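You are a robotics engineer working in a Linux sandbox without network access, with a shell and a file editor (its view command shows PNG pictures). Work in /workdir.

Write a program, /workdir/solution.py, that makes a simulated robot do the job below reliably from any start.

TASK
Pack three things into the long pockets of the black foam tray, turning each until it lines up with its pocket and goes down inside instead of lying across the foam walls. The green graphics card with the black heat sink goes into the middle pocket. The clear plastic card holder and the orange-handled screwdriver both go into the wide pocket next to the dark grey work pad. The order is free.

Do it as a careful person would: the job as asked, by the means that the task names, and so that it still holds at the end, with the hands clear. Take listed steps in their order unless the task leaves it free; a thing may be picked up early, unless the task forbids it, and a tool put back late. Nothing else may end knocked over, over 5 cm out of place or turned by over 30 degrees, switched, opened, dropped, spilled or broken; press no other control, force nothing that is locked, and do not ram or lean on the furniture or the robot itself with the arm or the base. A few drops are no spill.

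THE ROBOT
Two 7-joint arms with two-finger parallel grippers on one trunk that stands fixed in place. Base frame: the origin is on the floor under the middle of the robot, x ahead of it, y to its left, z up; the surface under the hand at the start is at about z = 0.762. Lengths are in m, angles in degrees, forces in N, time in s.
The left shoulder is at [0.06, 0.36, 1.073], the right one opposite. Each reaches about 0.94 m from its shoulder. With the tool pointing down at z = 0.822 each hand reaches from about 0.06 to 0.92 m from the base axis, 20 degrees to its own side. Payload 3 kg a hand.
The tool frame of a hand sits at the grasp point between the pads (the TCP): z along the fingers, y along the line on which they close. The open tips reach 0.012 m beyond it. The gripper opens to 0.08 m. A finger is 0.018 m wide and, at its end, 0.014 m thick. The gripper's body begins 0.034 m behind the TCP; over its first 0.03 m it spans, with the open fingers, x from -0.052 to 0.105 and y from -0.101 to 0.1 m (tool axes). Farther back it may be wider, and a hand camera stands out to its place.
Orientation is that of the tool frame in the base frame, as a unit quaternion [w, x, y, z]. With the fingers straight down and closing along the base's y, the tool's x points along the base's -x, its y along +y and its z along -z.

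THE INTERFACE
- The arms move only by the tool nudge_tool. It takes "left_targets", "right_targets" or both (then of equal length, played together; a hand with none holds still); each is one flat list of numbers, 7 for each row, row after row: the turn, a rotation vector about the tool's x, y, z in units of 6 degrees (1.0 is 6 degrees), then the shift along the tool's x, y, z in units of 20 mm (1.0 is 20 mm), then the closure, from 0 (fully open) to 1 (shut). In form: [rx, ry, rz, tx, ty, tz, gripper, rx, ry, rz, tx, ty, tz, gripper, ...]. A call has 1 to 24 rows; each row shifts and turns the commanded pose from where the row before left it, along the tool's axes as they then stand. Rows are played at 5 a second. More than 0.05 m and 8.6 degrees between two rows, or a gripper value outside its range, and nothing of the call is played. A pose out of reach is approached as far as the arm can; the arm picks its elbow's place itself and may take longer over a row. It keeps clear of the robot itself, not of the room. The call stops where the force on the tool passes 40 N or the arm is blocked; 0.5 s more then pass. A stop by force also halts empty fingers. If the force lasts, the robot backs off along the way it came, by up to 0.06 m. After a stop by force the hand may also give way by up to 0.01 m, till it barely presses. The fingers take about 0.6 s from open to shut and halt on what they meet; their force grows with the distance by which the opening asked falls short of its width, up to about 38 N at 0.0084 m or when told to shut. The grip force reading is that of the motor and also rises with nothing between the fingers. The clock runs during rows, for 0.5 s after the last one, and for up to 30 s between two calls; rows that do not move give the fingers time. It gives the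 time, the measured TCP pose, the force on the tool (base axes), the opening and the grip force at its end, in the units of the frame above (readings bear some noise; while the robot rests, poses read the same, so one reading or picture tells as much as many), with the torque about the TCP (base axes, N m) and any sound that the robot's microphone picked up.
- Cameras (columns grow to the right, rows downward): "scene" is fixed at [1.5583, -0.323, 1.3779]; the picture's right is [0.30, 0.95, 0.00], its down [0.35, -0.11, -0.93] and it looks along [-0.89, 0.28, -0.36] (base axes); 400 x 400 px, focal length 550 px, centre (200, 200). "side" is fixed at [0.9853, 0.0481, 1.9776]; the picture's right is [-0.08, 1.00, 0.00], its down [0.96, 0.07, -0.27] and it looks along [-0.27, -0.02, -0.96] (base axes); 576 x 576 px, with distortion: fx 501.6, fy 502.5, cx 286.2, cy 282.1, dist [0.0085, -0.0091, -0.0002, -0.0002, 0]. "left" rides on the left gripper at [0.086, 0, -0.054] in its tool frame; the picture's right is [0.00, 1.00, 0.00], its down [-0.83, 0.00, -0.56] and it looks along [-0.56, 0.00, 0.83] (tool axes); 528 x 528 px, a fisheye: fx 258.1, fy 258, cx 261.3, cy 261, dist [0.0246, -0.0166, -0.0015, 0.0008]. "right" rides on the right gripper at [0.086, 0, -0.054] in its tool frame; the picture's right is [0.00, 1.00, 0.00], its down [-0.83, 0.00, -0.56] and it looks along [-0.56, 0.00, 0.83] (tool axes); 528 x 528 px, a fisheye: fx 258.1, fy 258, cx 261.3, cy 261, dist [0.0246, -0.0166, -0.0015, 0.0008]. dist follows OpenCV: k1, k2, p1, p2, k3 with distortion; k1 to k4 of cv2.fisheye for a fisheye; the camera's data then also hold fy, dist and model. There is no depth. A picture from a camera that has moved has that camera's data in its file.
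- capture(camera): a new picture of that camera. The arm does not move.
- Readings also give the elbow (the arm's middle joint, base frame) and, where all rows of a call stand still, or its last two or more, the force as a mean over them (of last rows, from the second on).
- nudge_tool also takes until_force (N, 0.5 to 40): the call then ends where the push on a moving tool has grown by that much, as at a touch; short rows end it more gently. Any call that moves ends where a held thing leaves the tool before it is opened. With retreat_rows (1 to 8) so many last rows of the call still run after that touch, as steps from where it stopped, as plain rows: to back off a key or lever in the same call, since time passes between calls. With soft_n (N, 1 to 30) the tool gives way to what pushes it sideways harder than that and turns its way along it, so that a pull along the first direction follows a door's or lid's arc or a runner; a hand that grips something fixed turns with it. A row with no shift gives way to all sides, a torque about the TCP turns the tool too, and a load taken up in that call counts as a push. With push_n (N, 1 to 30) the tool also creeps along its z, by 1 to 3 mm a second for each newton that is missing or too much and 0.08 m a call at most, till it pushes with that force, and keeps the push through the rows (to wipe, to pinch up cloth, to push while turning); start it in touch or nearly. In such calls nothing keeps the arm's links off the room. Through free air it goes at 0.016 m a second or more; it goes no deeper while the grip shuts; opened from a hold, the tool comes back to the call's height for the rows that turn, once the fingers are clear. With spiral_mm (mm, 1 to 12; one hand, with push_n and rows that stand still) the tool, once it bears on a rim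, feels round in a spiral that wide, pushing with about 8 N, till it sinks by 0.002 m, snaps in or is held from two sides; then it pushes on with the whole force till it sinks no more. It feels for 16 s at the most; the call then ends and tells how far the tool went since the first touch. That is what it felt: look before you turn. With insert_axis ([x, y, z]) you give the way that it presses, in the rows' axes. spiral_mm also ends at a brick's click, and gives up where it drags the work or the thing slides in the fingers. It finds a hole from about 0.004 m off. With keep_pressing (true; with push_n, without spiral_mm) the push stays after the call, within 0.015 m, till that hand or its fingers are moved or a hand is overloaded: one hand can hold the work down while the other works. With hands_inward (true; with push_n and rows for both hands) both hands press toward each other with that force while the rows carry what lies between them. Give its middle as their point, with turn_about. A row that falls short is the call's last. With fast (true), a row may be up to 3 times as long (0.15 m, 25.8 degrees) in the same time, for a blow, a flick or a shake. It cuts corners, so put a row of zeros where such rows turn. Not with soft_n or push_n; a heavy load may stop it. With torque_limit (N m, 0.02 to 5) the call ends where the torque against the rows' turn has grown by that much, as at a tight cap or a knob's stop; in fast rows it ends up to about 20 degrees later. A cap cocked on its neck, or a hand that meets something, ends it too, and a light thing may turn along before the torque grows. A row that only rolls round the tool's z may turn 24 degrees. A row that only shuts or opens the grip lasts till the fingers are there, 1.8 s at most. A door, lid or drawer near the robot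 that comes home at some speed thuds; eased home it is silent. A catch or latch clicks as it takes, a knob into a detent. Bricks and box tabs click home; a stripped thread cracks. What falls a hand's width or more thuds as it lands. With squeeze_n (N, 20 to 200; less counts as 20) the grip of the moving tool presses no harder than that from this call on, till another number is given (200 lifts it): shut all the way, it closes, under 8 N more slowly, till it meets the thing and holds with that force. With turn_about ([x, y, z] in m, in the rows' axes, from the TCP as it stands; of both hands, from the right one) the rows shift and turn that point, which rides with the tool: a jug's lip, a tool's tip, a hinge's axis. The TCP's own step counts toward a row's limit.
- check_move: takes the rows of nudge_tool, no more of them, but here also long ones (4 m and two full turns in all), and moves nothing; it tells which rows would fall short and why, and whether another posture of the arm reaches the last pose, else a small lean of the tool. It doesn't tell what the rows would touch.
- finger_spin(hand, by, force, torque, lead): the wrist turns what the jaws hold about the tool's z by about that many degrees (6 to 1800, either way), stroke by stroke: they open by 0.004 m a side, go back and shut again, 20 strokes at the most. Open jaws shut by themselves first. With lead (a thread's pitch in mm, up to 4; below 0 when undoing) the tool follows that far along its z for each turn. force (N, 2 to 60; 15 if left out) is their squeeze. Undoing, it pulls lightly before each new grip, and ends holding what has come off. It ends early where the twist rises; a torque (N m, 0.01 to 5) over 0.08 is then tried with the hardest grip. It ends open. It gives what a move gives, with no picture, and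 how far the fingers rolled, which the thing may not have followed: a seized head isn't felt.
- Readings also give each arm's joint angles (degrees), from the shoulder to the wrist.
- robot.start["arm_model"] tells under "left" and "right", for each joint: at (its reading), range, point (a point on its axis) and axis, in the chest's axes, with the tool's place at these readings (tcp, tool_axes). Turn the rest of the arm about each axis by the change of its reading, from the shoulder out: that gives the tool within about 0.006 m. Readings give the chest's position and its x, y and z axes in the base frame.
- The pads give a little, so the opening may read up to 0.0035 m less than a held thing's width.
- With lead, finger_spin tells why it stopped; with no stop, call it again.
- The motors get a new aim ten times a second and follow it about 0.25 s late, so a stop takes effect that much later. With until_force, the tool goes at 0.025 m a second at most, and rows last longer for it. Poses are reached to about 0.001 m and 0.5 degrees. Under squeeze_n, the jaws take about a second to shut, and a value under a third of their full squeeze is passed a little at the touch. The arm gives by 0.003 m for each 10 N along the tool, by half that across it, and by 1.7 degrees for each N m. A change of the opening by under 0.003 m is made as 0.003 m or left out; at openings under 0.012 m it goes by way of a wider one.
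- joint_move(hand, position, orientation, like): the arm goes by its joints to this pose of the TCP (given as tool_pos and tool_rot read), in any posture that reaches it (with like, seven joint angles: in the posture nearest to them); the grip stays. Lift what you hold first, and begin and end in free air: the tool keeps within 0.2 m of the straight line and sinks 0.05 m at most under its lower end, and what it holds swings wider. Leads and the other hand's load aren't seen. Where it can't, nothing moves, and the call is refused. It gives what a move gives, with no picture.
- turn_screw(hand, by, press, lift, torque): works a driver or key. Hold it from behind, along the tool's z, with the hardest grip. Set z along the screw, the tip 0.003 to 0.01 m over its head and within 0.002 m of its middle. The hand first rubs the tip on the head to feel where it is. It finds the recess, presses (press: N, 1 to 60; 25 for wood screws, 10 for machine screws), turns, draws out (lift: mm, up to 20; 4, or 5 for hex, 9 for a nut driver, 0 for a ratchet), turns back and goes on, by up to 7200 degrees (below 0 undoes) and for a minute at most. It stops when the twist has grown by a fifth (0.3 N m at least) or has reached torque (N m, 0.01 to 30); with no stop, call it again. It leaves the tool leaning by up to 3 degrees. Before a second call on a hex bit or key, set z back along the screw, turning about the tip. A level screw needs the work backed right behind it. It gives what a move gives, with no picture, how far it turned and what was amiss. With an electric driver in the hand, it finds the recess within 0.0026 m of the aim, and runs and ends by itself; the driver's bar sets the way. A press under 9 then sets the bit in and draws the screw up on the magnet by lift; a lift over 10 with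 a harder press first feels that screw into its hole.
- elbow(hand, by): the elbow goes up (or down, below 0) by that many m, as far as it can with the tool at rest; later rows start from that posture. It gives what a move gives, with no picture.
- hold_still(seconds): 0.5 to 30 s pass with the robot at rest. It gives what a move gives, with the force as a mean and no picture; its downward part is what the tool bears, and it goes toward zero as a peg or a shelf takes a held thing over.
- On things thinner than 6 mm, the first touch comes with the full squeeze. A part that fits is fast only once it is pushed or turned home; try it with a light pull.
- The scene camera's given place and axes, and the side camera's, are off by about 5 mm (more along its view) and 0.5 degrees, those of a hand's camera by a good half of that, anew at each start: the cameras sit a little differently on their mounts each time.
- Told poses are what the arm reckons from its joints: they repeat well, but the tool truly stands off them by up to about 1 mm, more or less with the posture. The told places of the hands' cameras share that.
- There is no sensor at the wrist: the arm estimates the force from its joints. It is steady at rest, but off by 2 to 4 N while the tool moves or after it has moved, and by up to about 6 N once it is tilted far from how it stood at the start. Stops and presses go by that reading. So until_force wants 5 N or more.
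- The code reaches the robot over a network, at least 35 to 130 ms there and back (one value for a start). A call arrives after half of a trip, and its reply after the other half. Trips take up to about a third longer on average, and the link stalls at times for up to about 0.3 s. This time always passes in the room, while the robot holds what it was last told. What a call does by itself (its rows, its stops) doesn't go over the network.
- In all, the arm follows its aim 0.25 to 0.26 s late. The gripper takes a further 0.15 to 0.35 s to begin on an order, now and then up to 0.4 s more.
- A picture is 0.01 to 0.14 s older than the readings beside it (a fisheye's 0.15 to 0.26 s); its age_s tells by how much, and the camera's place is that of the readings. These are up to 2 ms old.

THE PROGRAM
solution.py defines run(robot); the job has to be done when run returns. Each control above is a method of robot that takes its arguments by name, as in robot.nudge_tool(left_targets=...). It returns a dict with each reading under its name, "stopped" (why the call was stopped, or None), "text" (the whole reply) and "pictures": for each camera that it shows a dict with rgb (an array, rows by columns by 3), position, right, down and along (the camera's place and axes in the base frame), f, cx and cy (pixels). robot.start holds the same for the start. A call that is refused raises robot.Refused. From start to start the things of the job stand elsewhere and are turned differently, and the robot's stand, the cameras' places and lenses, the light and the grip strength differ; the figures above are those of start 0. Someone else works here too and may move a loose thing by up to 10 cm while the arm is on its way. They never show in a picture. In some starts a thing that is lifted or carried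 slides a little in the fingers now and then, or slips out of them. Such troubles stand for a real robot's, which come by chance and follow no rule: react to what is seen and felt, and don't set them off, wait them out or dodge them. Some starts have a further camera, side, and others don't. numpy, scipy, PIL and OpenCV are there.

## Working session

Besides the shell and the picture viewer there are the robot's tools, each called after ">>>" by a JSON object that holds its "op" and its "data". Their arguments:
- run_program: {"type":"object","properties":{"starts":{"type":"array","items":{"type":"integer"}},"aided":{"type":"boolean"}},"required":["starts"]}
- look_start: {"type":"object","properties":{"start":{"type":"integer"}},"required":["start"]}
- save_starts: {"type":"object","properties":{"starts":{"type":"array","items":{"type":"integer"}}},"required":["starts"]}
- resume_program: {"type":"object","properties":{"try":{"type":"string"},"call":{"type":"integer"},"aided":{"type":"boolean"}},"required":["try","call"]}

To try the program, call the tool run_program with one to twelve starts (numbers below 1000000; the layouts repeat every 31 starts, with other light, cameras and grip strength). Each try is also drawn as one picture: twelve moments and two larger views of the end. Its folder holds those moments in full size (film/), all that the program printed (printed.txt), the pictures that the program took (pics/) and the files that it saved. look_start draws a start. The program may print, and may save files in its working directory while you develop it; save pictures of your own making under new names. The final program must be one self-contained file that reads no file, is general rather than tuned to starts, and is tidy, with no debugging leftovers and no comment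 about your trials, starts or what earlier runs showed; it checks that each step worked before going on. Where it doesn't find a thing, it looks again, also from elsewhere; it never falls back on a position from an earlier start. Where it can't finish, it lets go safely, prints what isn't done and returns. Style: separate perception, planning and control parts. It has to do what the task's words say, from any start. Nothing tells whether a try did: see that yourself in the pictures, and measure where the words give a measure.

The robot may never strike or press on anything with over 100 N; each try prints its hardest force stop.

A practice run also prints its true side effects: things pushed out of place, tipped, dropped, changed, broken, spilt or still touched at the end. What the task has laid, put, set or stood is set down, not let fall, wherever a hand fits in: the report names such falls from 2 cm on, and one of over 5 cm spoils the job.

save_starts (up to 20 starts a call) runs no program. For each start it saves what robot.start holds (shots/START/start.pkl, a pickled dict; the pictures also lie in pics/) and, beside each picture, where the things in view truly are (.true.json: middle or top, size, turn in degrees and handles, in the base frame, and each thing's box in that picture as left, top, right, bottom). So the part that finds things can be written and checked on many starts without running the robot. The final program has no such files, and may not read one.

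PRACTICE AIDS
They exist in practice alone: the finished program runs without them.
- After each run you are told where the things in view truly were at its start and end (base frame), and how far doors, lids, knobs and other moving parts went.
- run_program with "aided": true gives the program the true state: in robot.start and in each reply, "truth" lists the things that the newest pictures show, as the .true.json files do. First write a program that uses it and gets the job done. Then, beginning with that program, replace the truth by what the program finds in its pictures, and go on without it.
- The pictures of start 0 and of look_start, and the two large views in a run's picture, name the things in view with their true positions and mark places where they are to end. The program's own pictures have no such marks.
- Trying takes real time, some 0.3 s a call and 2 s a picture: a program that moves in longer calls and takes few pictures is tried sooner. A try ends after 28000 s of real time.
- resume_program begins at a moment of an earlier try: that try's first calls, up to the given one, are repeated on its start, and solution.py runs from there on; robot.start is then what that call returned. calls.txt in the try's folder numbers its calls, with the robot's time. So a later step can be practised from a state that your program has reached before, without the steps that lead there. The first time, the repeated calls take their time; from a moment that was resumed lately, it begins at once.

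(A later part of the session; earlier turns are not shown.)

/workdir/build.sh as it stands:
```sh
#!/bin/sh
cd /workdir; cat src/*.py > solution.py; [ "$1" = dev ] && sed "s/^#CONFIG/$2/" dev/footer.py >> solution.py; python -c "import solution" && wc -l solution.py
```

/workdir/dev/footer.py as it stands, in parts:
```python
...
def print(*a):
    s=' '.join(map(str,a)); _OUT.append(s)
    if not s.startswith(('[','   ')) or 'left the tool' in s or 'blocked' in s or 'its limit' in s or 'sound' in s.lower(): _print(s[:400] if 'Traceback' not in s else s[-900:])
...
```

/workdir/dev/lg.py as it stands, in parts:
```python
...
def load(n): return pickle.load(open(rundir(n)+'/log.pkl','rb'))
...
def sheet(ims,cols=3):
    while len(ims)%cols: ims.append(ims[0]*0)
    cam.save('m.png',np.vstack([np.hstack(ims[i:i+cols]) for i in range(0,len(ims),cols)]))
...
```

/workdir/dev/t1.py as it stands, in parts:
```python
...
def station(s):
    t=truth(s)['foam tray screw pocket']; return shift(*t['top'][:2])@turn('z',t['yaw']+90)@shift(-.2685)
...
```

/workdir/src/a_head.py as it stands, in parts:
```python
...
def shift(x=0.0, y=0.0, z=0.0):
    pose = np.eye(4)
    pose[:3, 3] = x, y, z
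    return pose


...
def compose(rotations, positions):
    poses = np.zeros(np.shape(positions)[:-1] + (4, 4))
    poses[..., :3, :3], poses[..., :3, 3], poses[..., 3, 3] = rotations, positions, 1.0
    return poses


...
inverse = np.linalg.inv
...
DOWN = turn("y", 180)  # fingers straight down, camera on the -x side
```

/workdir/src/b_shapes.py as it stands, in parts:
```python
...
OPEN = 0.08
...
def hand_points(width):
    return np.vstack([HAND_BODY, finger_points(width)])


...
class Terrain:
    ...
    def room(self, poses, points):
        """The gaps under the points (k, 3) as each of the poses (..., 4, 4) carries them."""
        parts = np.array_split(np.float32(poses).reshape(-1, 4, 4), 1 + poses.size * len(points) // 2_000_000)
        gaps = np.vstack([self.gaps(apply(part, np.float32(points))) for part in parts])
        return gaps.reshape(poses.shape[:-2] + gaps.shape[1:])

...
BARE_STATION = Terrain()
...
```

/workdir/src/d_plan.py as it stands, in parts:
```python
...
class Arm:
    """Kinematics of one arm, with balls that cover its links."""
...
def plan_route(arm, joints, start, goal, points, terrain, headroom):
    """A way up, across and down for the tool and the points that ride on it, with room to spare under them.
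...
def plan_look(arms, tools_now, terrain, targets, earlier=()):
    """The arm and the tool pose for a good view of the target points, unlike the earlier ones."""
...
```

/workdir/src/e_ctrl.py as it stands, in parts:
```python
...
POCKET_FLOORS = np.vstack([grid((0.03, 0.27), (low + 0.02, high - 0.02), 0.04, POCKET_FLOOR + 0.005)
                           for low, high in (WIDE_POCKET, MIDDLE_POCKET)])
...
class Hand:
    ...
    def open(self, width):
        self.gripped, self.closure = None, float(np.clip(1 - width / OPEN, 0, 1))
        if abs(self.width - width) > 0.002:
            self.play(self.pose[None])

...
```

View /workdir/dev/m.png

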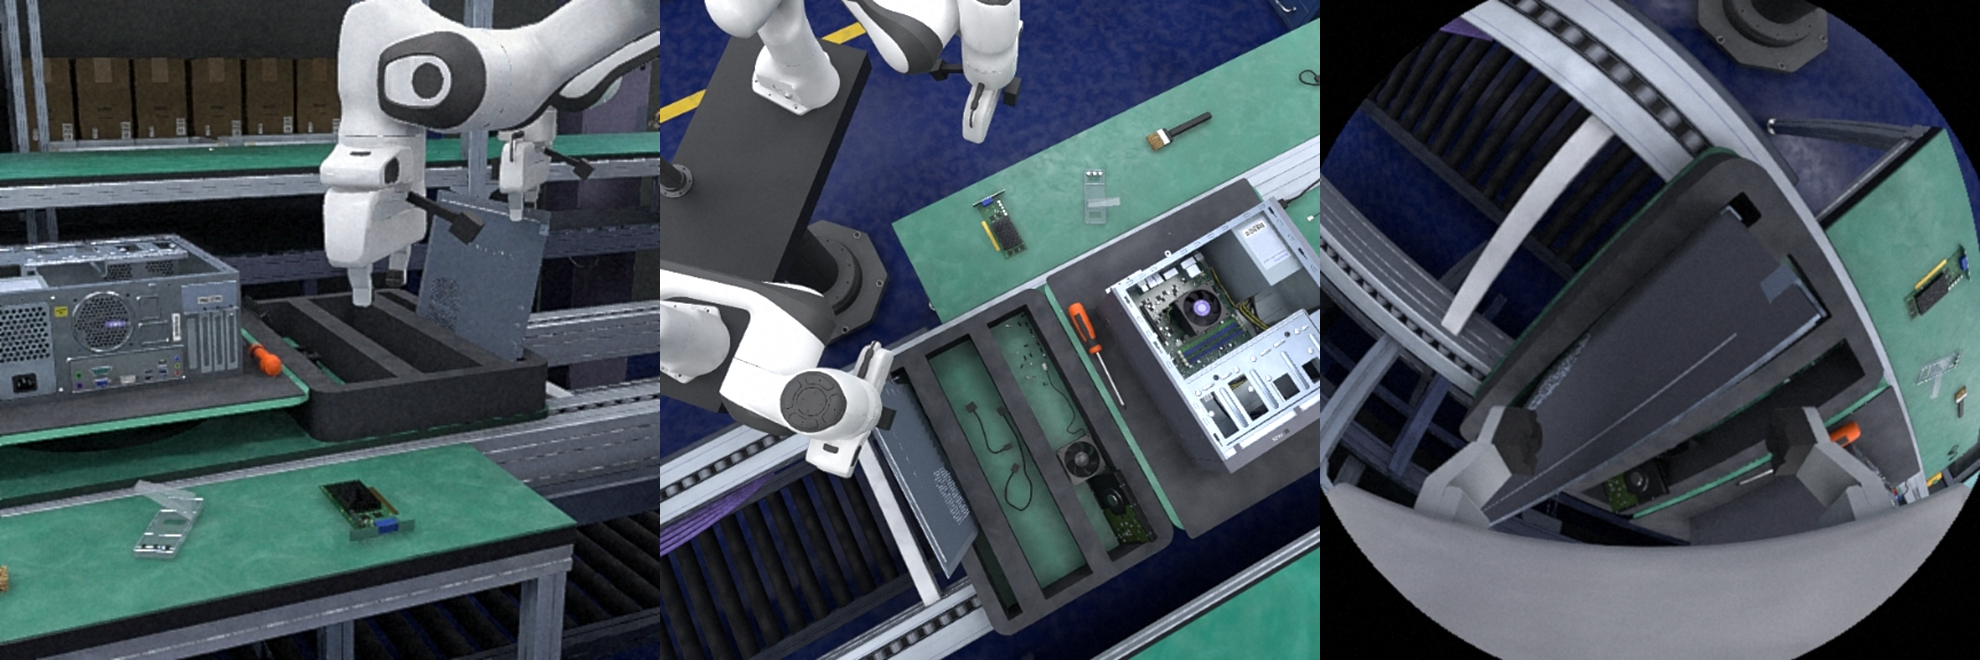

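```bash
cd /workdir/dev; cat > s141.py <<'E'
from lg import *
for s in (1,2,4,7,9,10,12,20,21,29,39,140):
    r=pickle.load(open(f'/workdir/shots/{s}/start.pkl','rb')); F=inverse(station(s))
    arms={h:Arm(r,h) for h in ('left','right')}
    for a in arms.values(): a.frame=F
    tools={h:F@compose(q2R(r[h+'_tool_rot']),r[h+'_tool_pos']) for h in arms}
    side,goal=plan_look(arms,tools,BARE_STATION,POCKET_FLOORS)
    if side!='right': goal=F@shift(.33,-.42,1.16)@DOWN
    route=plan_route(arms['right'],np.radians(r['right_joint angles']),tools['right'],goal,hand_points(OPEN),BARE_STATION,0)
    print(s,side,(tools['right'][:3,3]*1000).round(),'first leg',((route[0][0][-1]-route[0][0][0])[:3,3]*1000).round(),[bool(c) for _,c in route],[(BARE_STATION.room(w,hand_points(OPEN))[:,[0,-1]].min(0)*1000).round() for w,_ in route])
E
python s141.py
```

```text
1 right [  -4. -211. 1083.] first leg [ -8. -13. 100.] [False, True, True] [array([ 22., -24.], dtype=float32), array([76., 76.], dtype=float32), array([153., 121.], dtype=float32)]
2 right [  54. -216. 1108.] first leg [ 0.  0. 50.] [False, True, True] [array([33.,  1.], dtype=float32), array([83., 51.], dtype=float32), array([167., 121.], dtype=float32)]
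4 right [  14. -248. 1118.] first leg [-2. -2. 20.] [True, True, True] [array([11., 11.], dtype=float32), array([31., 31.], dtype=float32), array([146., 121.], dtype=float32)]
7 right [ -21. -273. 1076.] first leg [-24. -26. 100.] [False, True, True] [array([ 15., -31.], dtype=float32), array([69., 69.], dtype=float32), array([152.,  90.], dtype=float32)]
9 right [ -11. -293. 1082.] first leg [-4. -5. 50.] [True, True, True] [array([ 21., -25.], dtype=float32), array([25., 25.], dtype=float32), array([145., 121.], dtype=float32)]
10 right [ -27. -265. 1087.] first leg [-11. -19. 180.] [False, True, True] [array([-20., -20.], dtype=float32), array([160., 160.], dtype=float32), array([167., 121.], dtype=float32)]
12 right [ -21. -228. 1106.] first leg [ -6. -13. 100.] [False, True, True] [array([23., -1.], dtype=float32), array([99., 99.], dtype=float32), array([157., 121.], dtype=float32)]
20 right [   4. -215. 1108.] first leg [-4. -7. 50.] [False, True, True] [array([35.,  1.], dtype=float32), array([51., 51.], dtype=float32), array([149., 121.], dtype=float32)]
21 right [  80. -290. 1121.] first leg [ 0.  0. 20.] [True, True, True] [array([14., 14.], dtype=float32), array([34., 34.], dtype=float32), array([167., 121.], dtype=float32)]
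29 right [ -18. -314. 1075.] first leg [-4. -5. 50.] [True, True, True] [array([25., 14.], dtype=float32), array([18., 18.], dtype=float32), array([144., 121.], dtype=float32)]
39 right [  87. -231. 1073.] first leg [-31. -32. 280.] [False, True, True] [array([-34., -34.], dtype=float32), array([246., 246.], dtype=float32), array([167., 121.], dtype=float32)]
140 right [  84. -309. 1086.] first leg [-20. -19. 180.] [False, True, True] [array([-22., -22.], dtype=float32), array([158., 158.], dtype=float32), array([167., 121.], dtype=float32)]
```

```bash
cd /workdir; ./build.sh; awk 'length>120' solution.py | wc -l; grep -n -i "debug\|todo\|open(\|pickle\|truth\|trial\b\|start [0-9]" solution.py | grep -v "\.open(\|def open" ; python -m pyflakes solution.py 2>&1 | head; python - <<'E'
import ast,re
src=open('/workdir/solution.py').read(); t=ast.parse(src)
names=[n.name for n in ast.walk(t) if isinstance(n,(ast.FunctionDef,ast.ClassDef))]+[x.id for n in t.body if isinstance(n,ast.Assign) for tg in n.targets for x in ast.walk(tg) if isinstance(x,ast.Name)]
print('unused:',[n for n in names if len(re.findall(r'\b'+n+r'\b',src))<2])
E
cp solution.py dev/clean_v1.py; md5sum solution.py
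```

```text
1677 solution.py
0
592:    settle: gives for trial poses those that are possible instead, and how unlikely they are."""
784:def lies_in_the_open(thing, pose):
1401:        likely = expected is None and pose is not None and lies_in_the_open(thing, pose)
python3.13: No module named pyflakes
unused: ['__post_init__']
4e00a198ec1622fe3fa5aa88b8b1503a  solution.py
```

>>> {"op": "run_program", "data": {"starts": [310,311,312,313,314,315,316,317,318,319,320,321]}}

```text
start 310: the program ran to its end; ended at 221 s after 84 calls; force stops 0; side effects: none; picture: runs/028_start310/film.png
truly, at the start (base frame, m): graphics card middle [0.422, 0.102, 0.77], turned -90.0 degrees; foam tray cable pocket top [0.901, -0.147, 0.777], turned -90.0 degrees; cross screwdriver middle [0.806, 0.123, 0.871], turned -3.0 degrees; foam tray screw pocket top [0.901, -0.004, 0.777], turned -90.0 degrees; clear card holder middle [0.473, 0.275, 0.784], turned -29.0 degrees; side panel middle [0.827, -0.28, 0.935], turned 90.0 degrees; card slot cover middle [0.719, 0.245, 0.921], turned -87.0 degrees; power supply fan rotor middle [0.715, 0.477, 0.963], turned to 0.0 degrees (shut 0.0, open 360.0); processor fan rotor middle [0.817, 0.339, 0.924], turned to -0.0 degrees (shut 0.0, open 360.0); wide drive power plug middle [0.771, -0.162, 0.78], turned 97.0 degrees; drive power cable middle [0.841, -0.16, 0.779]; data plug middle [0.809, -0.107, 0.78], turned 95.0 degrees; low-profile memory module middle [0.89, 0.343, 0.885], turned -87.0 degrees; drive cage flap middle [0.978, 0.347, 1.012], turned to -0.0 degrees (shut 0.0, open 95.0); computer case middle [0.887, 0.363, 0.94], turned -87.0 degrees; narrow supply plug middle [0.884, -0.129, 0.78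], turned -1.0 degrees
truly, at the end (base frame, m): graphics card middle [0.724, -0.142, 0.788], turned 177.0 degrees; foam tray cable pocket top [0.901, -0.147, 0.777], turned -90.0 degrees; cross screwdriver middle [0.789, 0.015, 0.79], turned 8.0 degrees; foam tray screw pocket top [0.901, -0.004, 0.777], turned -90.0 degrees; clear card holder middle [0.853, -0.011, 0.806], turned -91.0 degrees; dust brush middle [0.4, 0.612, 0.768], turned -90.0 degrees; power supply fan rotor middle [0.715, 0.477, 0.963], turned to 0.0 degrees (shut 0.0, open 360.0)
truly, parts that move: power supply fan rotor turns from 0 (shut) to 360 (open) degrees: 0 at the start, 0 to 0 on the way, 0 at the end; processor fan rotor turns from 0 (shut) to 360 (open) degrees: -0 at the start, -0 to -0 on the way, -0 at the end; drive cage flap turns from 0 (shut) to 95 (open) degrees: -0 at the start, -0 to -0 on the way, -0 at the end; fan rotor turns from 0 (shut) to 360 (open) degrees: -0 at the start, -0 to -0 on the way, -0 at the end
All three things are packed.

start 311: the program ran to its end; ended at 228 s after 91 calls; force stops 0; side effects: none; picture: runs/028_start311/film.png
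truly, at the start (base frame, m): graphics card middle [0.654, 0.128, 0.77], turned -135.0 degrees; foam tray cable pocket top [0.816, -0.388, 0.777], turned -135.0 degrees; cross screwdriver middle [0.94, -0.128, 0.871], turned -47.0 degrees; foam tray screw pocket top [0.918, -0.286, 0.777], turned -135.0 degrees; clear card holder middle [0.748, 0.312, 0.784], turned 86.0 degrees; side panel middle [0.67, -0.429, 0.935], turned 45.0 degrees; wide drive power plug middle [0.713, -0.306, 0.78], turned 52.0 degrees; drive power cable middle [0.765, -0.354, 0.779]; data plug middle [0.779, -0.294, 0.78], turned 50.0 degrees
truly, at the end (base frame, m): graphics card middle [0.678, -0.26, 0.788], turned 136.0 degrees; foam tray cable pocket top [0.816, -0.388, 0.777], turned -135.0 degrees; cross screwdriver middle [0.844, -0.182, 0.79], turned -43.0 degrees; foam tray screw pocket top [0.918, -0.286, 0.777], turned -135.0 degrees; clear card holder middle [0.845, -0.217, 0.803], turned 49.0 degrees; side panel middle [0.67, -0.429, 0.935], turned 45.0 degrees
truly, parts that move: fan rotor turns from 0 (shut) to 360 (open) degrees: -0 at the start, -0 to -0 on the way, -0 at the end; processor fan rotor turns from 0 (shut) to 360 (open) degrees: -0 at the start, -0 to -0 on the way, -0 at the end; power supply fan rotor turns from 0 (shut) to 360 (open) degrees: 0 at the start, 0 to 0 on the way, 0 at the end
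All three things are packed.

start 312: the program ran to its end; ended at 242 s after 91 calls; force stops 0; side effects: none; picture: runs/028_start312/film.png
truly, at the start (base frame, m): graphics card middle [0.618, 0.163, 0.77], turned -135.0 degrees; foam tray cable pocket top [0.781, -0.352, 0.777], turned -135.0 degrees; cross screwdriver middle [0.904, -0.093, 0.871], turned -47.0 degrees; foam tray screw pocket top [0.882, -0.251, 0.777], turned -135.0 degrees; clear card holder middle [0.731, 0.343, 0.784], turned -93.0 degrees; side panel middle [0.634, -0.393, 0.935], turned 45.0 degrees; wide drive power plug middle [0.678, -0.271, 0.78], turned 52.0 degrees; data plug middle [0.744, -0.259, 0.78], turned 50.0 degrees; drive power cable middle [0.73, -0.319, 0.779]
truly, at the end (base frame, m): graphics card middle [0.646, -0.226, 0.788], turned 134.0 degrees; foam tray cable pocket top [0.781, -0.352, 0.777], turned -135.0 degrees; cross screwdriver middle [0.794, -0.152, 0.789], turned -42.0 degrees; foam tray screw pocket top [0.882, -0.251, 0.777], turned -135.0 degrees; clear card holder middle [0.848, -0.225, 0.805], turned -134.0 degrees; side panel middle [0.634, -0.393, 0.935], turned 45.0 degrees
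truly, parts that move: fan rotor turns from 0 (shut) to 360 (open) degrees: -0 at the start, -0 to -0 on the way, -0 at the end; processor fan rotor turns from 0 (shut) to 360 (open) degrees: -0 at the start, -0 to -0 on the way, -0 at the end; power supply fan rotor turns from 0 (shut) to 360 (open) degrees: 0 at the start, 0 to 0 on the way, 0 at the end
Trouble with the screwdriver: no hand can take it as it lies.
All three things are packed.

start 313: the program ran to its end; ended at 236 s after 96 calls; force stops 0; side effects: none; picture: runs/028_start313/film.png
truly, at the start (base frame, m): graphics card middle [0.618, 0.163, 0.77], turned -135.0 degrees; foam tray cable pocket top [0.781, -0.352, 0.777], turned -135.0 degrees; cross screwdriver middle [0.904, -0.093, 0.871], turned -47.0 degrees; foam tray screw pocket top [0.882, -0.251, 0.777], turned -135.0 degrees; clear card holder middle [0.658, 0.335, 0.784], turned 138.0 degrees; side panel middle [0.634, -0.393, 0.935], turned 45.0 degrees; wide drive power plug middle [0.678, -0.271, 0.78], turned 52.0 degrees; card slot cover middle [0.93, 0.054, 0.921], turned -132.0 degrees; drive power cable middle [0.73, -0.319, 0.779]; data plug middle [0.744, -0.259, 0.78], turned 50.0 degrees
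truly, at the end (base frame, m): graphics card middle [0.642, -0.223, 0.788], turned 135.0 degrees; foam tray cable pocket top [0.781, -0.352, 0.777], turned -135.0 degrees; cross screwdriver middle [0.791, -0.173, 0.788], turned -49.0 degrees; foam tray screw pocket top [0.882, -0.251, 0.777], turned -135.0 degrees; clear card holder middle [0.852, -0.211, 0.804], turned -139.0 degrees; side panel middle [0.634, -0.393, 0.935], turned 45.0 degrees
truly, parts that move: fan rotor turns from 0 (shut) to 360 (open) degrees: -0 at the start, -0 to -0 on the way, -0 at the end; processor fan rotor turns from 0 (shut) to 360 (open) degrees: -0 at the start, -0 to -0 on the way, -0 at the end
All three things are packed.

start 314: the program ran to its end; ended at 318 s after 130 calls; force stops 0; side effects: none; picture: runs/028_start314/film.png
truly, at the start (base frame, m): graphics card middle [0.618, 0.092, 0.77], turned -135.0 degrees; foam tray cable pocket top [0.781, -0.423, 0.777], turned -135.0 degrees; cross screwdriver middle [0.904, -0.164, 0.871], turned -47.0 degrees; foam tray screw pocket top [0.883, -0.322, 0.777], turned -135.0 degrees; clear card holder middle [0.79, 0.246, 0.784], turned -161.0 degrees; side panel middle [0.634, -0.464, 0.935], turned 45.0 degrees; wide drive power plug middle [0.678, -0.341, 0.78], turned 52.0 degrees; card slot cover middle [0.93, -0.017, 0.921], turned -132.0 degrees
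truly, at the end (base frame, m): graphics card middle [0.643, -0.294, 0.788], turned 135.0 degrees; foam tray cable pocket top [0.781, -0.423, 0.777], turned -135.0 degrees; cross screwdriver middle [0.812, -0.222, 0.788], turned -34.0 degrees; foam tray screw pocket top [0.883, -0.322, 0.777], turned -135.0 degrees; clear card holder middle [0.841, -0.286, 0.803], turned 47.0 degrees; side panel middle [0.634, -0.464, 0.935], turned 45.0 degrees
truly, parts that move: fan rotor turns from 0 (shut) to 360 (open) degrees: -0 at the start, -0 to -0 on the way, -0 at the end; processor fan rotor turns from 0 (shut) to 360 (open) degrees: -0 at the start, -0 to -0 on the way, -0 at the end; power supply fan rotor turns from 0 (shut) to 360 (open) degrees: 0 at the start, 0 to 0 on the way, 0 at the end
Trouble with the card holder: it has slipped.
Trouble with the card holder: it has slipped.
All three things are packed.

start 315: the program ran to its end; ended at 234 s after 93 calls; force stops 0; side effects: none; picture: runs/028_start315/film.png
truly, at the start (base frame, m): graphics card middle [0.689, 0.092, 0.77], turned -135.0 degrees; foam tray cable pocket top [0.852, -0.423, 0.777], turned -135.0 degrees; cross screwdriver middle [0.975, -0.164, 0.871], turned -47.0 degrees; foam tray screw pocket top [0.953, -0.322, 0.777], turned -135.0 degrees; clear card holder middle [0.838, 0.205, 0.784], turned -26.0 degrees; side panel middle [0.705, -0.464, 0.935], turned 45.0 degrees; wide drive power plug middle [0.749, -0.341, 0.78], turned 52.0 degrees
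truly, at the end (base frame, m): graphics card middle [0.716, -0.295, 0.788], turned 133.0 degrees; foam tray cable pocket top [0.852, -0.423, 0.777], turned -135.0 degrees; cross screwdriver middle [0.887, -0.234, 0.79], turned -41.0 degrees; foam tray screw pocket top [0.953, -0.322, 0.777], turned -135.0 degrees; clear card holder middle [0.922, -0.294, 0.805], turned -129.0 degrees; side panel middle [0.705, -0.464, 0.935], turned 45.0 degrees
truly, parts that move: fan rotor turns from 0 (shut) to 360 (open) degrees: -0 at the start, -0 to -0 on the way, -0 at the end; processor fan rotor turns from 0 (shut) to 360 (open) degrees: -0 at the start, -0 to -0 on the way, -0 at the end; power supply fan rotor turns from 0 (shut) to 360 (open) degrees: 0 at the start, 0 to 0 on the way, 0 at the end
All three things are packed.

start 316: the program ran to its end; ended at 235 s after 91 calls; force stops 0; side effects: none; picture: runs/028_start316/film.png
truly, at the start (base frame, m): graphics card middle [0.654, 0.128, 0.77], turned -135.0 degrees; foam tray cable pocket top [0.816, -0.388, 0.777], turned -135.0 degrees; cross screwdriver middle [0.94, -0.128, 0.871], turned -47.0 degrees; foam tray screw pocket top [0.918, -0.286, 0.777], turned -135.0 degrees; clear card holder middle [0.783, 0.268, 0.784], turned 148.0 degrees; side panel middle [0.67, -0.429, 0.935], turned 45.0 degrees
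truly, at the end (base frame, m): graphics card middle [0.682, -0.263, 0.788], turned 134.0 degrees; foam tray cable pocket top [0.816, -0.388, 0.777], turned -135.0 degrees; cross screwdriver middle [0.845, -0.175, 0.791], turned -47.0 degrees; foam tray screw pocket top [0.918, -0.286, 0.777], turned -135.0 degrees; clear card holder middle [0.809, -0.192, 0.806], turned 49.0 degrees; side panel middle [0.67, -0.429, 0.935], turned 45.0 degrees
truly, parts that move: fan rotor turns from 0 (shut) to 360 (open) degrees: -0 at the start, -0 to -0 on the way, -0 at the end; processor fan rotor turns from 0 (shut) to 360 (open) degrees: -0 at the start, -0 to -0 on the way, -0 at the end; power supply fan rotor turns from 0 (shut) to 360 (open) degrees: 0 at the start, 0 to 0 on the way, 0 at the end
All three things are packed.

start 317: the program ran to its end; ended at 272 s after 114 calls; force stops 0; side effects: none; picture: runs/028_start317/film.png
truly, at the start (base frame, m): graphics card middle [0.583, 0.057, 0.77], turned -135.0 degrees; foam tray cable pocket top [0.746, -0.459, 0.777], turned -135.0 degrees; cross screwdriver middle [0.869, -0.199, 0.871], turned -47.0 degrees; foam tray screw pocket top [0.847, -0.357, 0.777], turned -135.0 degrees; clear card holder middle [0.703, 0.222, 0.784], turned -45.0 degrees; side panel middle [0.599, -0.499, 0.935], turned 45.0 degrees; wide drive power plug middle [0.643, -0.377, 0.78], turned 52.0 degrees
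truly, at the end (base frame, m): graphics card middle [0.615, -0.326, 0.788], turned 134.0 degrees; foam tray cable pocket top [0.746, -0.459, 0.777], turned -135.0 degrees; cross screwdriver middle [0.779, -0.245, 0.792], turned -42.0 degrees; foam tray screw pocket top [0.847, -0.357, 0.777], turned -135.0 degrees; clear card holder middle [0.745, -0.265, 0.807], turned 48.0 degrees; side panel middle [0.599, -0.499, 0.935], turned 45.0 degrees
truly, parts that move: fan rotor turns from 0 (shut) to 360 (open) degrees: -0 at the start, -0 to -0 on the way, -0 at the end; processor fan rotor turns from 0 (shut) to 360 (open) degrees: -0 at the start, -0 to -0 on the way, -0 at the end; power supply fan rotor turns from 0 (shut) to 360 (open) degrees: 0 at the start, 0 to 0 on the way, 0 at the end
Trouble with the card holder: the fingers have not got it.
Trouble with the card holder: it has slipped.
All three things are packed.

start 318: the program ran to its end; ended at 205 s after 80 calls; force stops 0; side effects: none; picture: runs/028_start318/film.png
truly, at the start (base frame, m): graphics card middle [0.618, 0.092, 0.77], turned -135.0 degrees; foam tray cable pocket top [0.781, -0.423, 0.777], turned -135.0 degrees; cross screwdriver middle [0.904, -0.164, 0.871], turned -47.0 degrees; foam tray screw pocket top [0.883, -0.322, 0.777], turned -135.0 degrees; clear card holder middle [0.696, 0.228, 0.784], turned -13.0 degrees; side panel middle [0.634, -0.464, 0.935], turned 45.0 degrees; wide drive power plug middle [0.678, -0.341, 0.78], turned 52.0 degrees; data plug middle [0.744, -0.33, 0.78], turned 50.0 degrees; drive power cable middle [0.73, -0.389, 0.779]; card slot cover middle [0.93, -0.017, 0.921], turned -132.0 degrees; narrow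 supply plug middle [0.782, -0.398, 0.78], turned -46.0 degrees
truly, at the end (base frame, m): graphics card middle [0.647, -0.296, 0.788], turned 136.0 degrees; foam tray cable pocket top [0.781, -0.423, 0.777], turned -135.0 degrees; cross screwdriver middle [0.797, -0.224, 0.792], turned -42.0 degrees; foam tray screw pocket top [0.883, -0.322, 0.777], turned -135.0 degrees; clear card holder middle [0.836, -0.286, 0.803], turned 48.0 degrees; side panel middle [0.634, -0.464, 0.935], turned 45.0 degrees
truly, parts that move: fan rotor turns from 0 (shut) to 360 (open) degrees: -0 at the start, -0 to -0 on the way, -0 at the end; processor fan rotor turns from 0 (shut) to 360 (open) degrees: -0 at the start, -0 to -0 on the way, -0 at the end; power supply fan rotor turns from 0 (shut) to 360 (open) degrees: 0 at the start, 0 to 0 on the way, 0 at the end
All three things are packed.

start 319: the program ran to its end; ended at 240 s after 93 calls; force stops 0; side effects: none; picture: runs/028_start319/film.png
truly, at the start (base frame, m): graphics card middle [0.654, 0.128, 0.77], turned -135.0 degrees; foam tray cable pocket top [0.816, -0.388, 0.777], turned -135.0 degrees; cross screwdriver middle [0.94, -0.128, 0.871], turned -47.0 degrees; foam tray screw pocket top [0.918, -0.286, 0.777], turned -135.0 degrees; clear card holder middle [0.791, 0.181, 0.784], turned -52.0 degrees; side panel middle [0.67, -0.429, 0.935], turned 45.0 degrees; card slot cover middle [0.965, 0.019, 0.921], turned -132.0 degrees; wide drive power plug middle [0.713, -0.306, 0.78], turned 52.0 degrees
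truly, at the end (base frame, m): graphics card middle [0.679, -0.26, 0.788], turned 134.0 degrees; foam tray cable pocket top [0.816, -0.388, 0.777], turned -135.0 degrees; cross screwdriver middle [0.839, -0.198, 0.789], turned -43.0 degrees; foam tray screw pocket top [0.918, -0.286, 0.777], turned -135.0 degrees; clear card holder middle [0.886, -0.24, 0.812], turned -139.0 degrees; side panel middle [0.67, -0.429, 0.935], turned 45.0 degrees
truly, parts that move: fan rotor turns from 0 (shut) to 360 (open) degrees: -0 at the start, -0 to -0 on the way, -0 at the end; processor fan rotor turns from 0 (shut) to 360 (open) degrees: -0 at the start, -0 to -0 on the way, -0 at the end
All three things are packed.

start 320: the program ran to its end; ended at 247 s after 95 calls; force stops 0; side effects: none; picture: runs/028_start320/film.png
truly, at the start (base frame, m): graphics card middle [0.583, 0.128, 0.77], turned -135.0 degrees; foam tray cable pocket top [0.746, -0.388, 0.777], turned -135.0 degrees; cross screwdriver middle [0.869, -0.128, 0.871], turned -47.0 degrees; foam tray screw pocket top [0.847, -0.286, 0.777], turned -135.0 degrees; clear card holder middle [0.706, 0.309, 0.784], turned 139.0 degrees; side panel middle [0.599, -0.429, 0.935], turned 45.0 degrees; wide drive power plug middle [0.643, -0.306, 0.78], turned 52.0 degrees; card slot cover middle [0.894, 0.019, 0.921], turned -132.0 degrees; data plug middle [0.708, -0.294, 0.78], turned 50.0 degrees; drive power cable middle [0.694, -0.354, 0.779]; fan plug middle [0.772, -0.17, 0.78], turned 42.0 degrees; narrow supply plug middle [0.746, -0.363, 0.78], turned -46.0 degrees; data plug middle [0.774, -0.401, 0.78], turned -10.0 degrees
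truly, at the end (base frame, m): graphics card middle [0.614, -0.264, 0.788], turned 135.0 degrees; foam tray cable pocket top [0.746, -0.388, 0.777], turned -135.0 degrees; cross screwdriver middle [0.778, -0.17, 0.792], turned -41.0 degrees; foam tray screw pocket top [0.847, -0.286, 0.777], turned -135.0 degrees; clear card holder middle [0.795, -0.241, 0.803], turned 45.0 degrees; side panel middle [0.599, -0.429, 0.935], turned 45.0 degrees
truly, parts that move: fan rotor turns from 0 (shut) to 360 (open) degrees: -0 at the start, -0 to -0 on the way, -0 at the end; processor fan rotor turns from 0 (shut) to 360 (open) degrees: -0 at the start, -0 to -0 on the way, -0 at the end; power supply fan rotor turns from 0 (shut) to 360 (open) degrees: 0 at the start, 0 to 0 on the way, 0 at the end
All three things are packed.

start 321: the program ran to its end; ended at 257 s after 102 calls; force stops 0; side effects: none; picture: runs/028_start321/film.png
truly, at the start (base frame, m): graphics card middle [0.618, 0.092, 0.77], turned -135.0 degrees; foam tray cable pocket top [0.781, -0.423, 0.777], turned -135.0 degrees; cross screwdriver middle [0.904, -0.164, 0.871], turned -47.0 degrees; foam tray screw pocket top [0.882, -0.322, 0.777], turned -135.0 degrees; clear card holder middle [0.727, 0.283, 0.784], turned 132.0 degrees; side panel middle [0.634, -0.464, 0.935], turned 45.0 degrees; wide drive power plug middle [0.678, -0.342, 0.78], turned 52.0 degrees; data plug middle [0.744, -0.33, 0.78], turned 50.0 degrees; drive power cable middle [0.73, -0.389, 0.779]
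truly, at the end (base frame, m): graphics card middle [0.644, -0.295, 0.788], turned 136.0 degrees; foam tray cable pocket top [0.781, -0.423, 0.777], turned -135.0 degrees; cross screwdriver middle [0.793, -0.261, 0.788], turned -57.0 degrees; foam tray screw pocket top [0.882, -0.322, 0.777], turned -135.0 degrees; clear card holder middle [0.853, -0.302, 0.802], turned -135.0 degrees; side panel middle [0.634, -0.464, 0.935], turned 45.0 degrees
truly, parts that move: fan rotor turns from 0 (shut) to 360 (open) degrees: -0 at the start, -0 to -0 on the way, -0 at the end; processor fan rotor turns from 0 (shut) to 360 (open) degrees: -0 at the start, -0 to -0 on the way, -0 at the end; power supply fan rotor turns from 0 (shut) to 360 (open) degrees: 0 at the start, 0 to 0 on the way, 0 at the end
Trouble with the card holder: it is no longer where it was.
All three things are packed.
```

```bash
cd /workdir/dev; cat > ends2.py <<'E'
from lg import *
import os,json
def pic(f):
    j=json.load(open(f[:-4]+'.json')); j['rgb']=cv2.imread(f)[...,::-1].copy(); return j
def last(d):
    fs=sorted(f for f in glob.glob(d+'/pics/*.png') if f.endswith(('left.png','right.png'))); return fs[-1]
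ims=[]
for r in sys.argv[1:]:
  for d in sorted(glob.glob(f'/workdir/runs/{int(r):03d}_*')):
    im=cv2.imread(last(d))[...,::-1][20:380,40:490]; im=(255*(im/255)**.75).astype(np.uint8).copy()
    cv2.putText(im,d.split('start')[1],(5,20),0,.6,(255,255,0),1); ims.append(im)
sheet(ims,4)
E
python ends2.py 28; ls ../runs/028_start312/pics | grep png | tr '\n' ' '; echo; ls ../runs/028_start317/pics | grep png | tr '\n' ' '; cat ../runs/028_start312/pics/000_right.json | head -c 600
```

```text
000_left.png 000_right.png 000_scene.png 000_side.png 005_right.png 009_right.png 016_right.png 022_right.png 035_right.png 038_right.png 043_right.png 050_right.png 053_right.png 063_right.png 071_left.png 077_left.png 085_left.png 092_right.png 098_right.png 102_right.png 111_right.png 114_right.png 
000_left.png 000_right.png 000_scene.png 000_side.png 005_right.png 009_right.png 016_right.png 022_right.png 035_right.png 041_right.png 052_right.png 055_right.png 065_right.png 073_left.png 083_left.png 090_right.png 098_right.png 107_right.png 111_right.png 118_right.png 123_right.png 134_right.png 138_right.png {"position": [0.4665, -0.2511, 1.2237], "right": [-0.0006, 1.0, 0.0], "down": [0.8266, 0.0005, 0.5627], "along": [0.5627, 0.0004, -0.8266], "f": 258.1, "cx": 261.3, "cy": 261.0, "fy": 258.0, "dist": [0.0246, -0.0166, -0.0015, 0.0008], "model": "fisheye", "age_s": 0.172}
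```

View /workdir/dev/m.png

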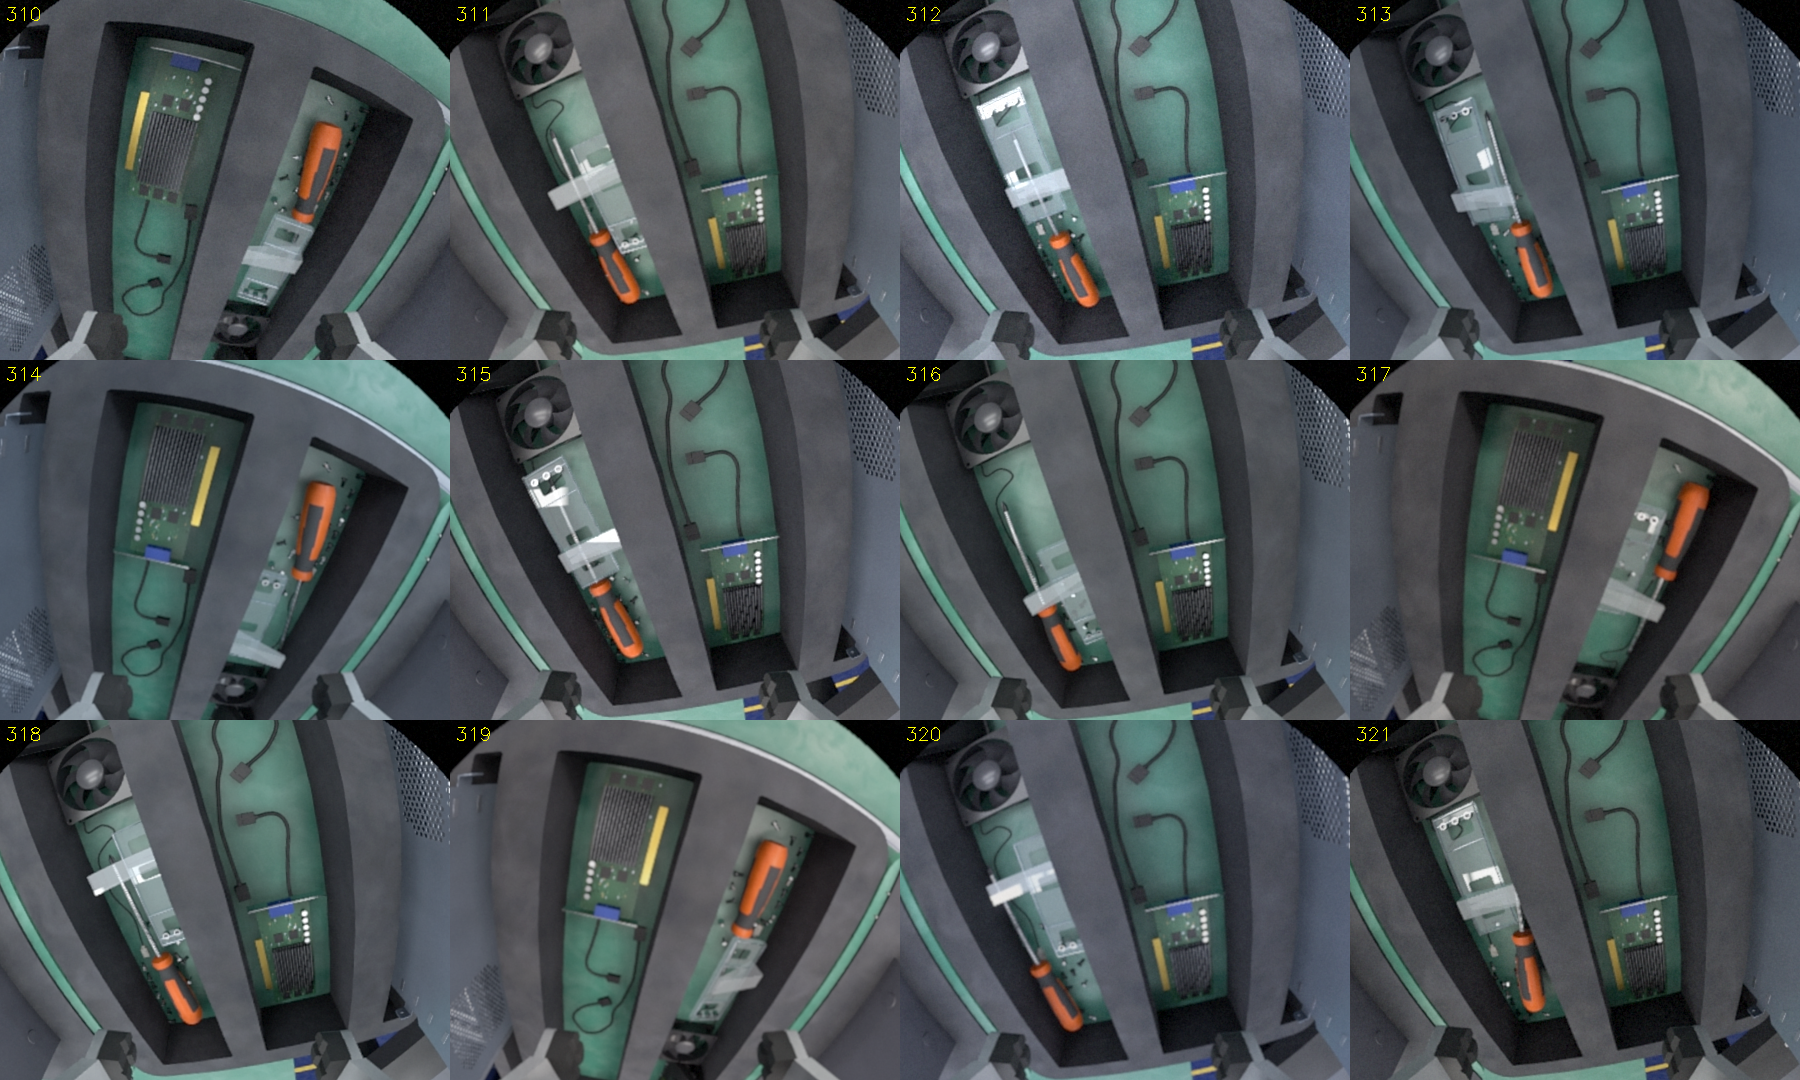

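```bash
cd /workdir && md5sum solution.py dev/clean_v1.py && wc -l solution.py && cat runs/028_start312/printed.txt && echo ------- && cat runs/028_start317/printed.txt && ls runs/028_start312/pics | head -80 && cat runs/028_start312/calls.txt | head -80
```

```text
4e00a198ec1622fe3fa5aa88b8b1503a  solution.py
4e00a198ec1622fe3fa5aa88b8b1503a  dev/clean_v1.py
1677 solution.py
Trouble with the screwdriver: no hand can take it as it lies.
All three things are packed.
-------
Trouble with the card holder: the fingers have not got it.
Trouble with the card holder: it has slipped.
All three things are packed.
000_left.json
000_left.png
000_right.json
000_right.png
000_scene.json
000_scene.png
000_side.json
000_side.png
005_right.json
005_right.png
009_right.json
009_right.png
016_right.json
016_right.png
022_right.json
022_right.png
035_right.json
035_right.png
038_right.json
038_right.png
043_right.json
043_right.png
050_right.json
050_right.png
053_right.json
053_right.png
063_right.json
063_right.png
071_left.json
071_left.png
077_left.json
077_left.png
085_left.json
085_left.png
092_right.json
092_right.png
098_right.json
098_right.png
102_right.json
102_right.png
111_right.json
111_right.png
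114_right.json
114_right.png
1 15.8 s nudge_tool
2 16.7 s elbow
3 19.3 s nudge_tool
4 19.4 s capture
5 26.1 s nudge_tool
6 27.3 s nudge_tool
7 27.4 s capture
8 29.4 s nudge_tool
9 33.4 s nudge_tool
10 35.3 s nudge_tool
11 38.7 s nudge_tool
12 38.8 s capture
13 41.8 s nudge_tool
14 47.3 s nudge_tool
15 50.1 s nudge_tool
16 51.8 s nudge_tool
17 51.9 s capture
18 53.8 s nudge_tool
19 54.8 s nudge_tool
20 56.4 s nudge_tool
21 61.8 s nudge_tool
22 63.8 s nudge_tool
23 65.3 s nudge_tool
24 70.7 s nudge_tool
25 72.1 s nudge_tool
26 73.3 s nudge_tool
27 73.3 s capture
28 78.7 s nudge_tool
29 78.8 s capture
30 89.8 s nudge_tool
31 91.6 s nudge_tool
32 92.8 s nudge_tool
33 92.9 s capture
34 96.8 s nudge_tool
35 100.8 s nudge_tool
36 102.4 s nudge_tool
37 105.8 s nudge_tool
38 105.9 s capture
39 108.2 s nudge_tool
40 108.3 s capture
41 109.9 s nudge_tool
42 115.3 s nudge_tool
43 119.1 s nudge_tool
44 120.3 s nudge_tool
45 125.8 s nudge_tool
46 127.2 s nudge_tool
47 128.8 s nudge_tool
48 128.9 s capture
49 135.7 s nudge_tool
50 140.7 s nudge_tool
51 141.8 s elbow
52 145.9 s nudge_tool
53 147.1 s nudge_tool
54 147.2 s capture
55 150.2 s nudge_tool
56 154.2 s nudge_tool
57 156.1 s nudge_tool
58 159.5 s nudge_tool
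59 159.7 s capture
60 162.7 s nudge_tool
61 166.9 s nudge_tool
62 168.1 s nudge_tool
63 171.5 s nudge_tool
64 172.7 s nudge_tool
65 172.8 s capture
66 181.0 s nudge_tool
67 182.1 s elbow
68 187.3 s nudge_tool
69 188.7 s elbow
70 189.9 s nudge_tool
71 190.0 s capture
72 192.7 s nudge_tool
73 196.7 s nudge_tool
74 198.8 s nudge_tool
75 202.2 s nudge_tool
76 202.3 s capture
77 204.8 s nudge_tool
78 209.2 s nudge_tool
79 209.3 s capture
80 211.1 s nudge_tool
```

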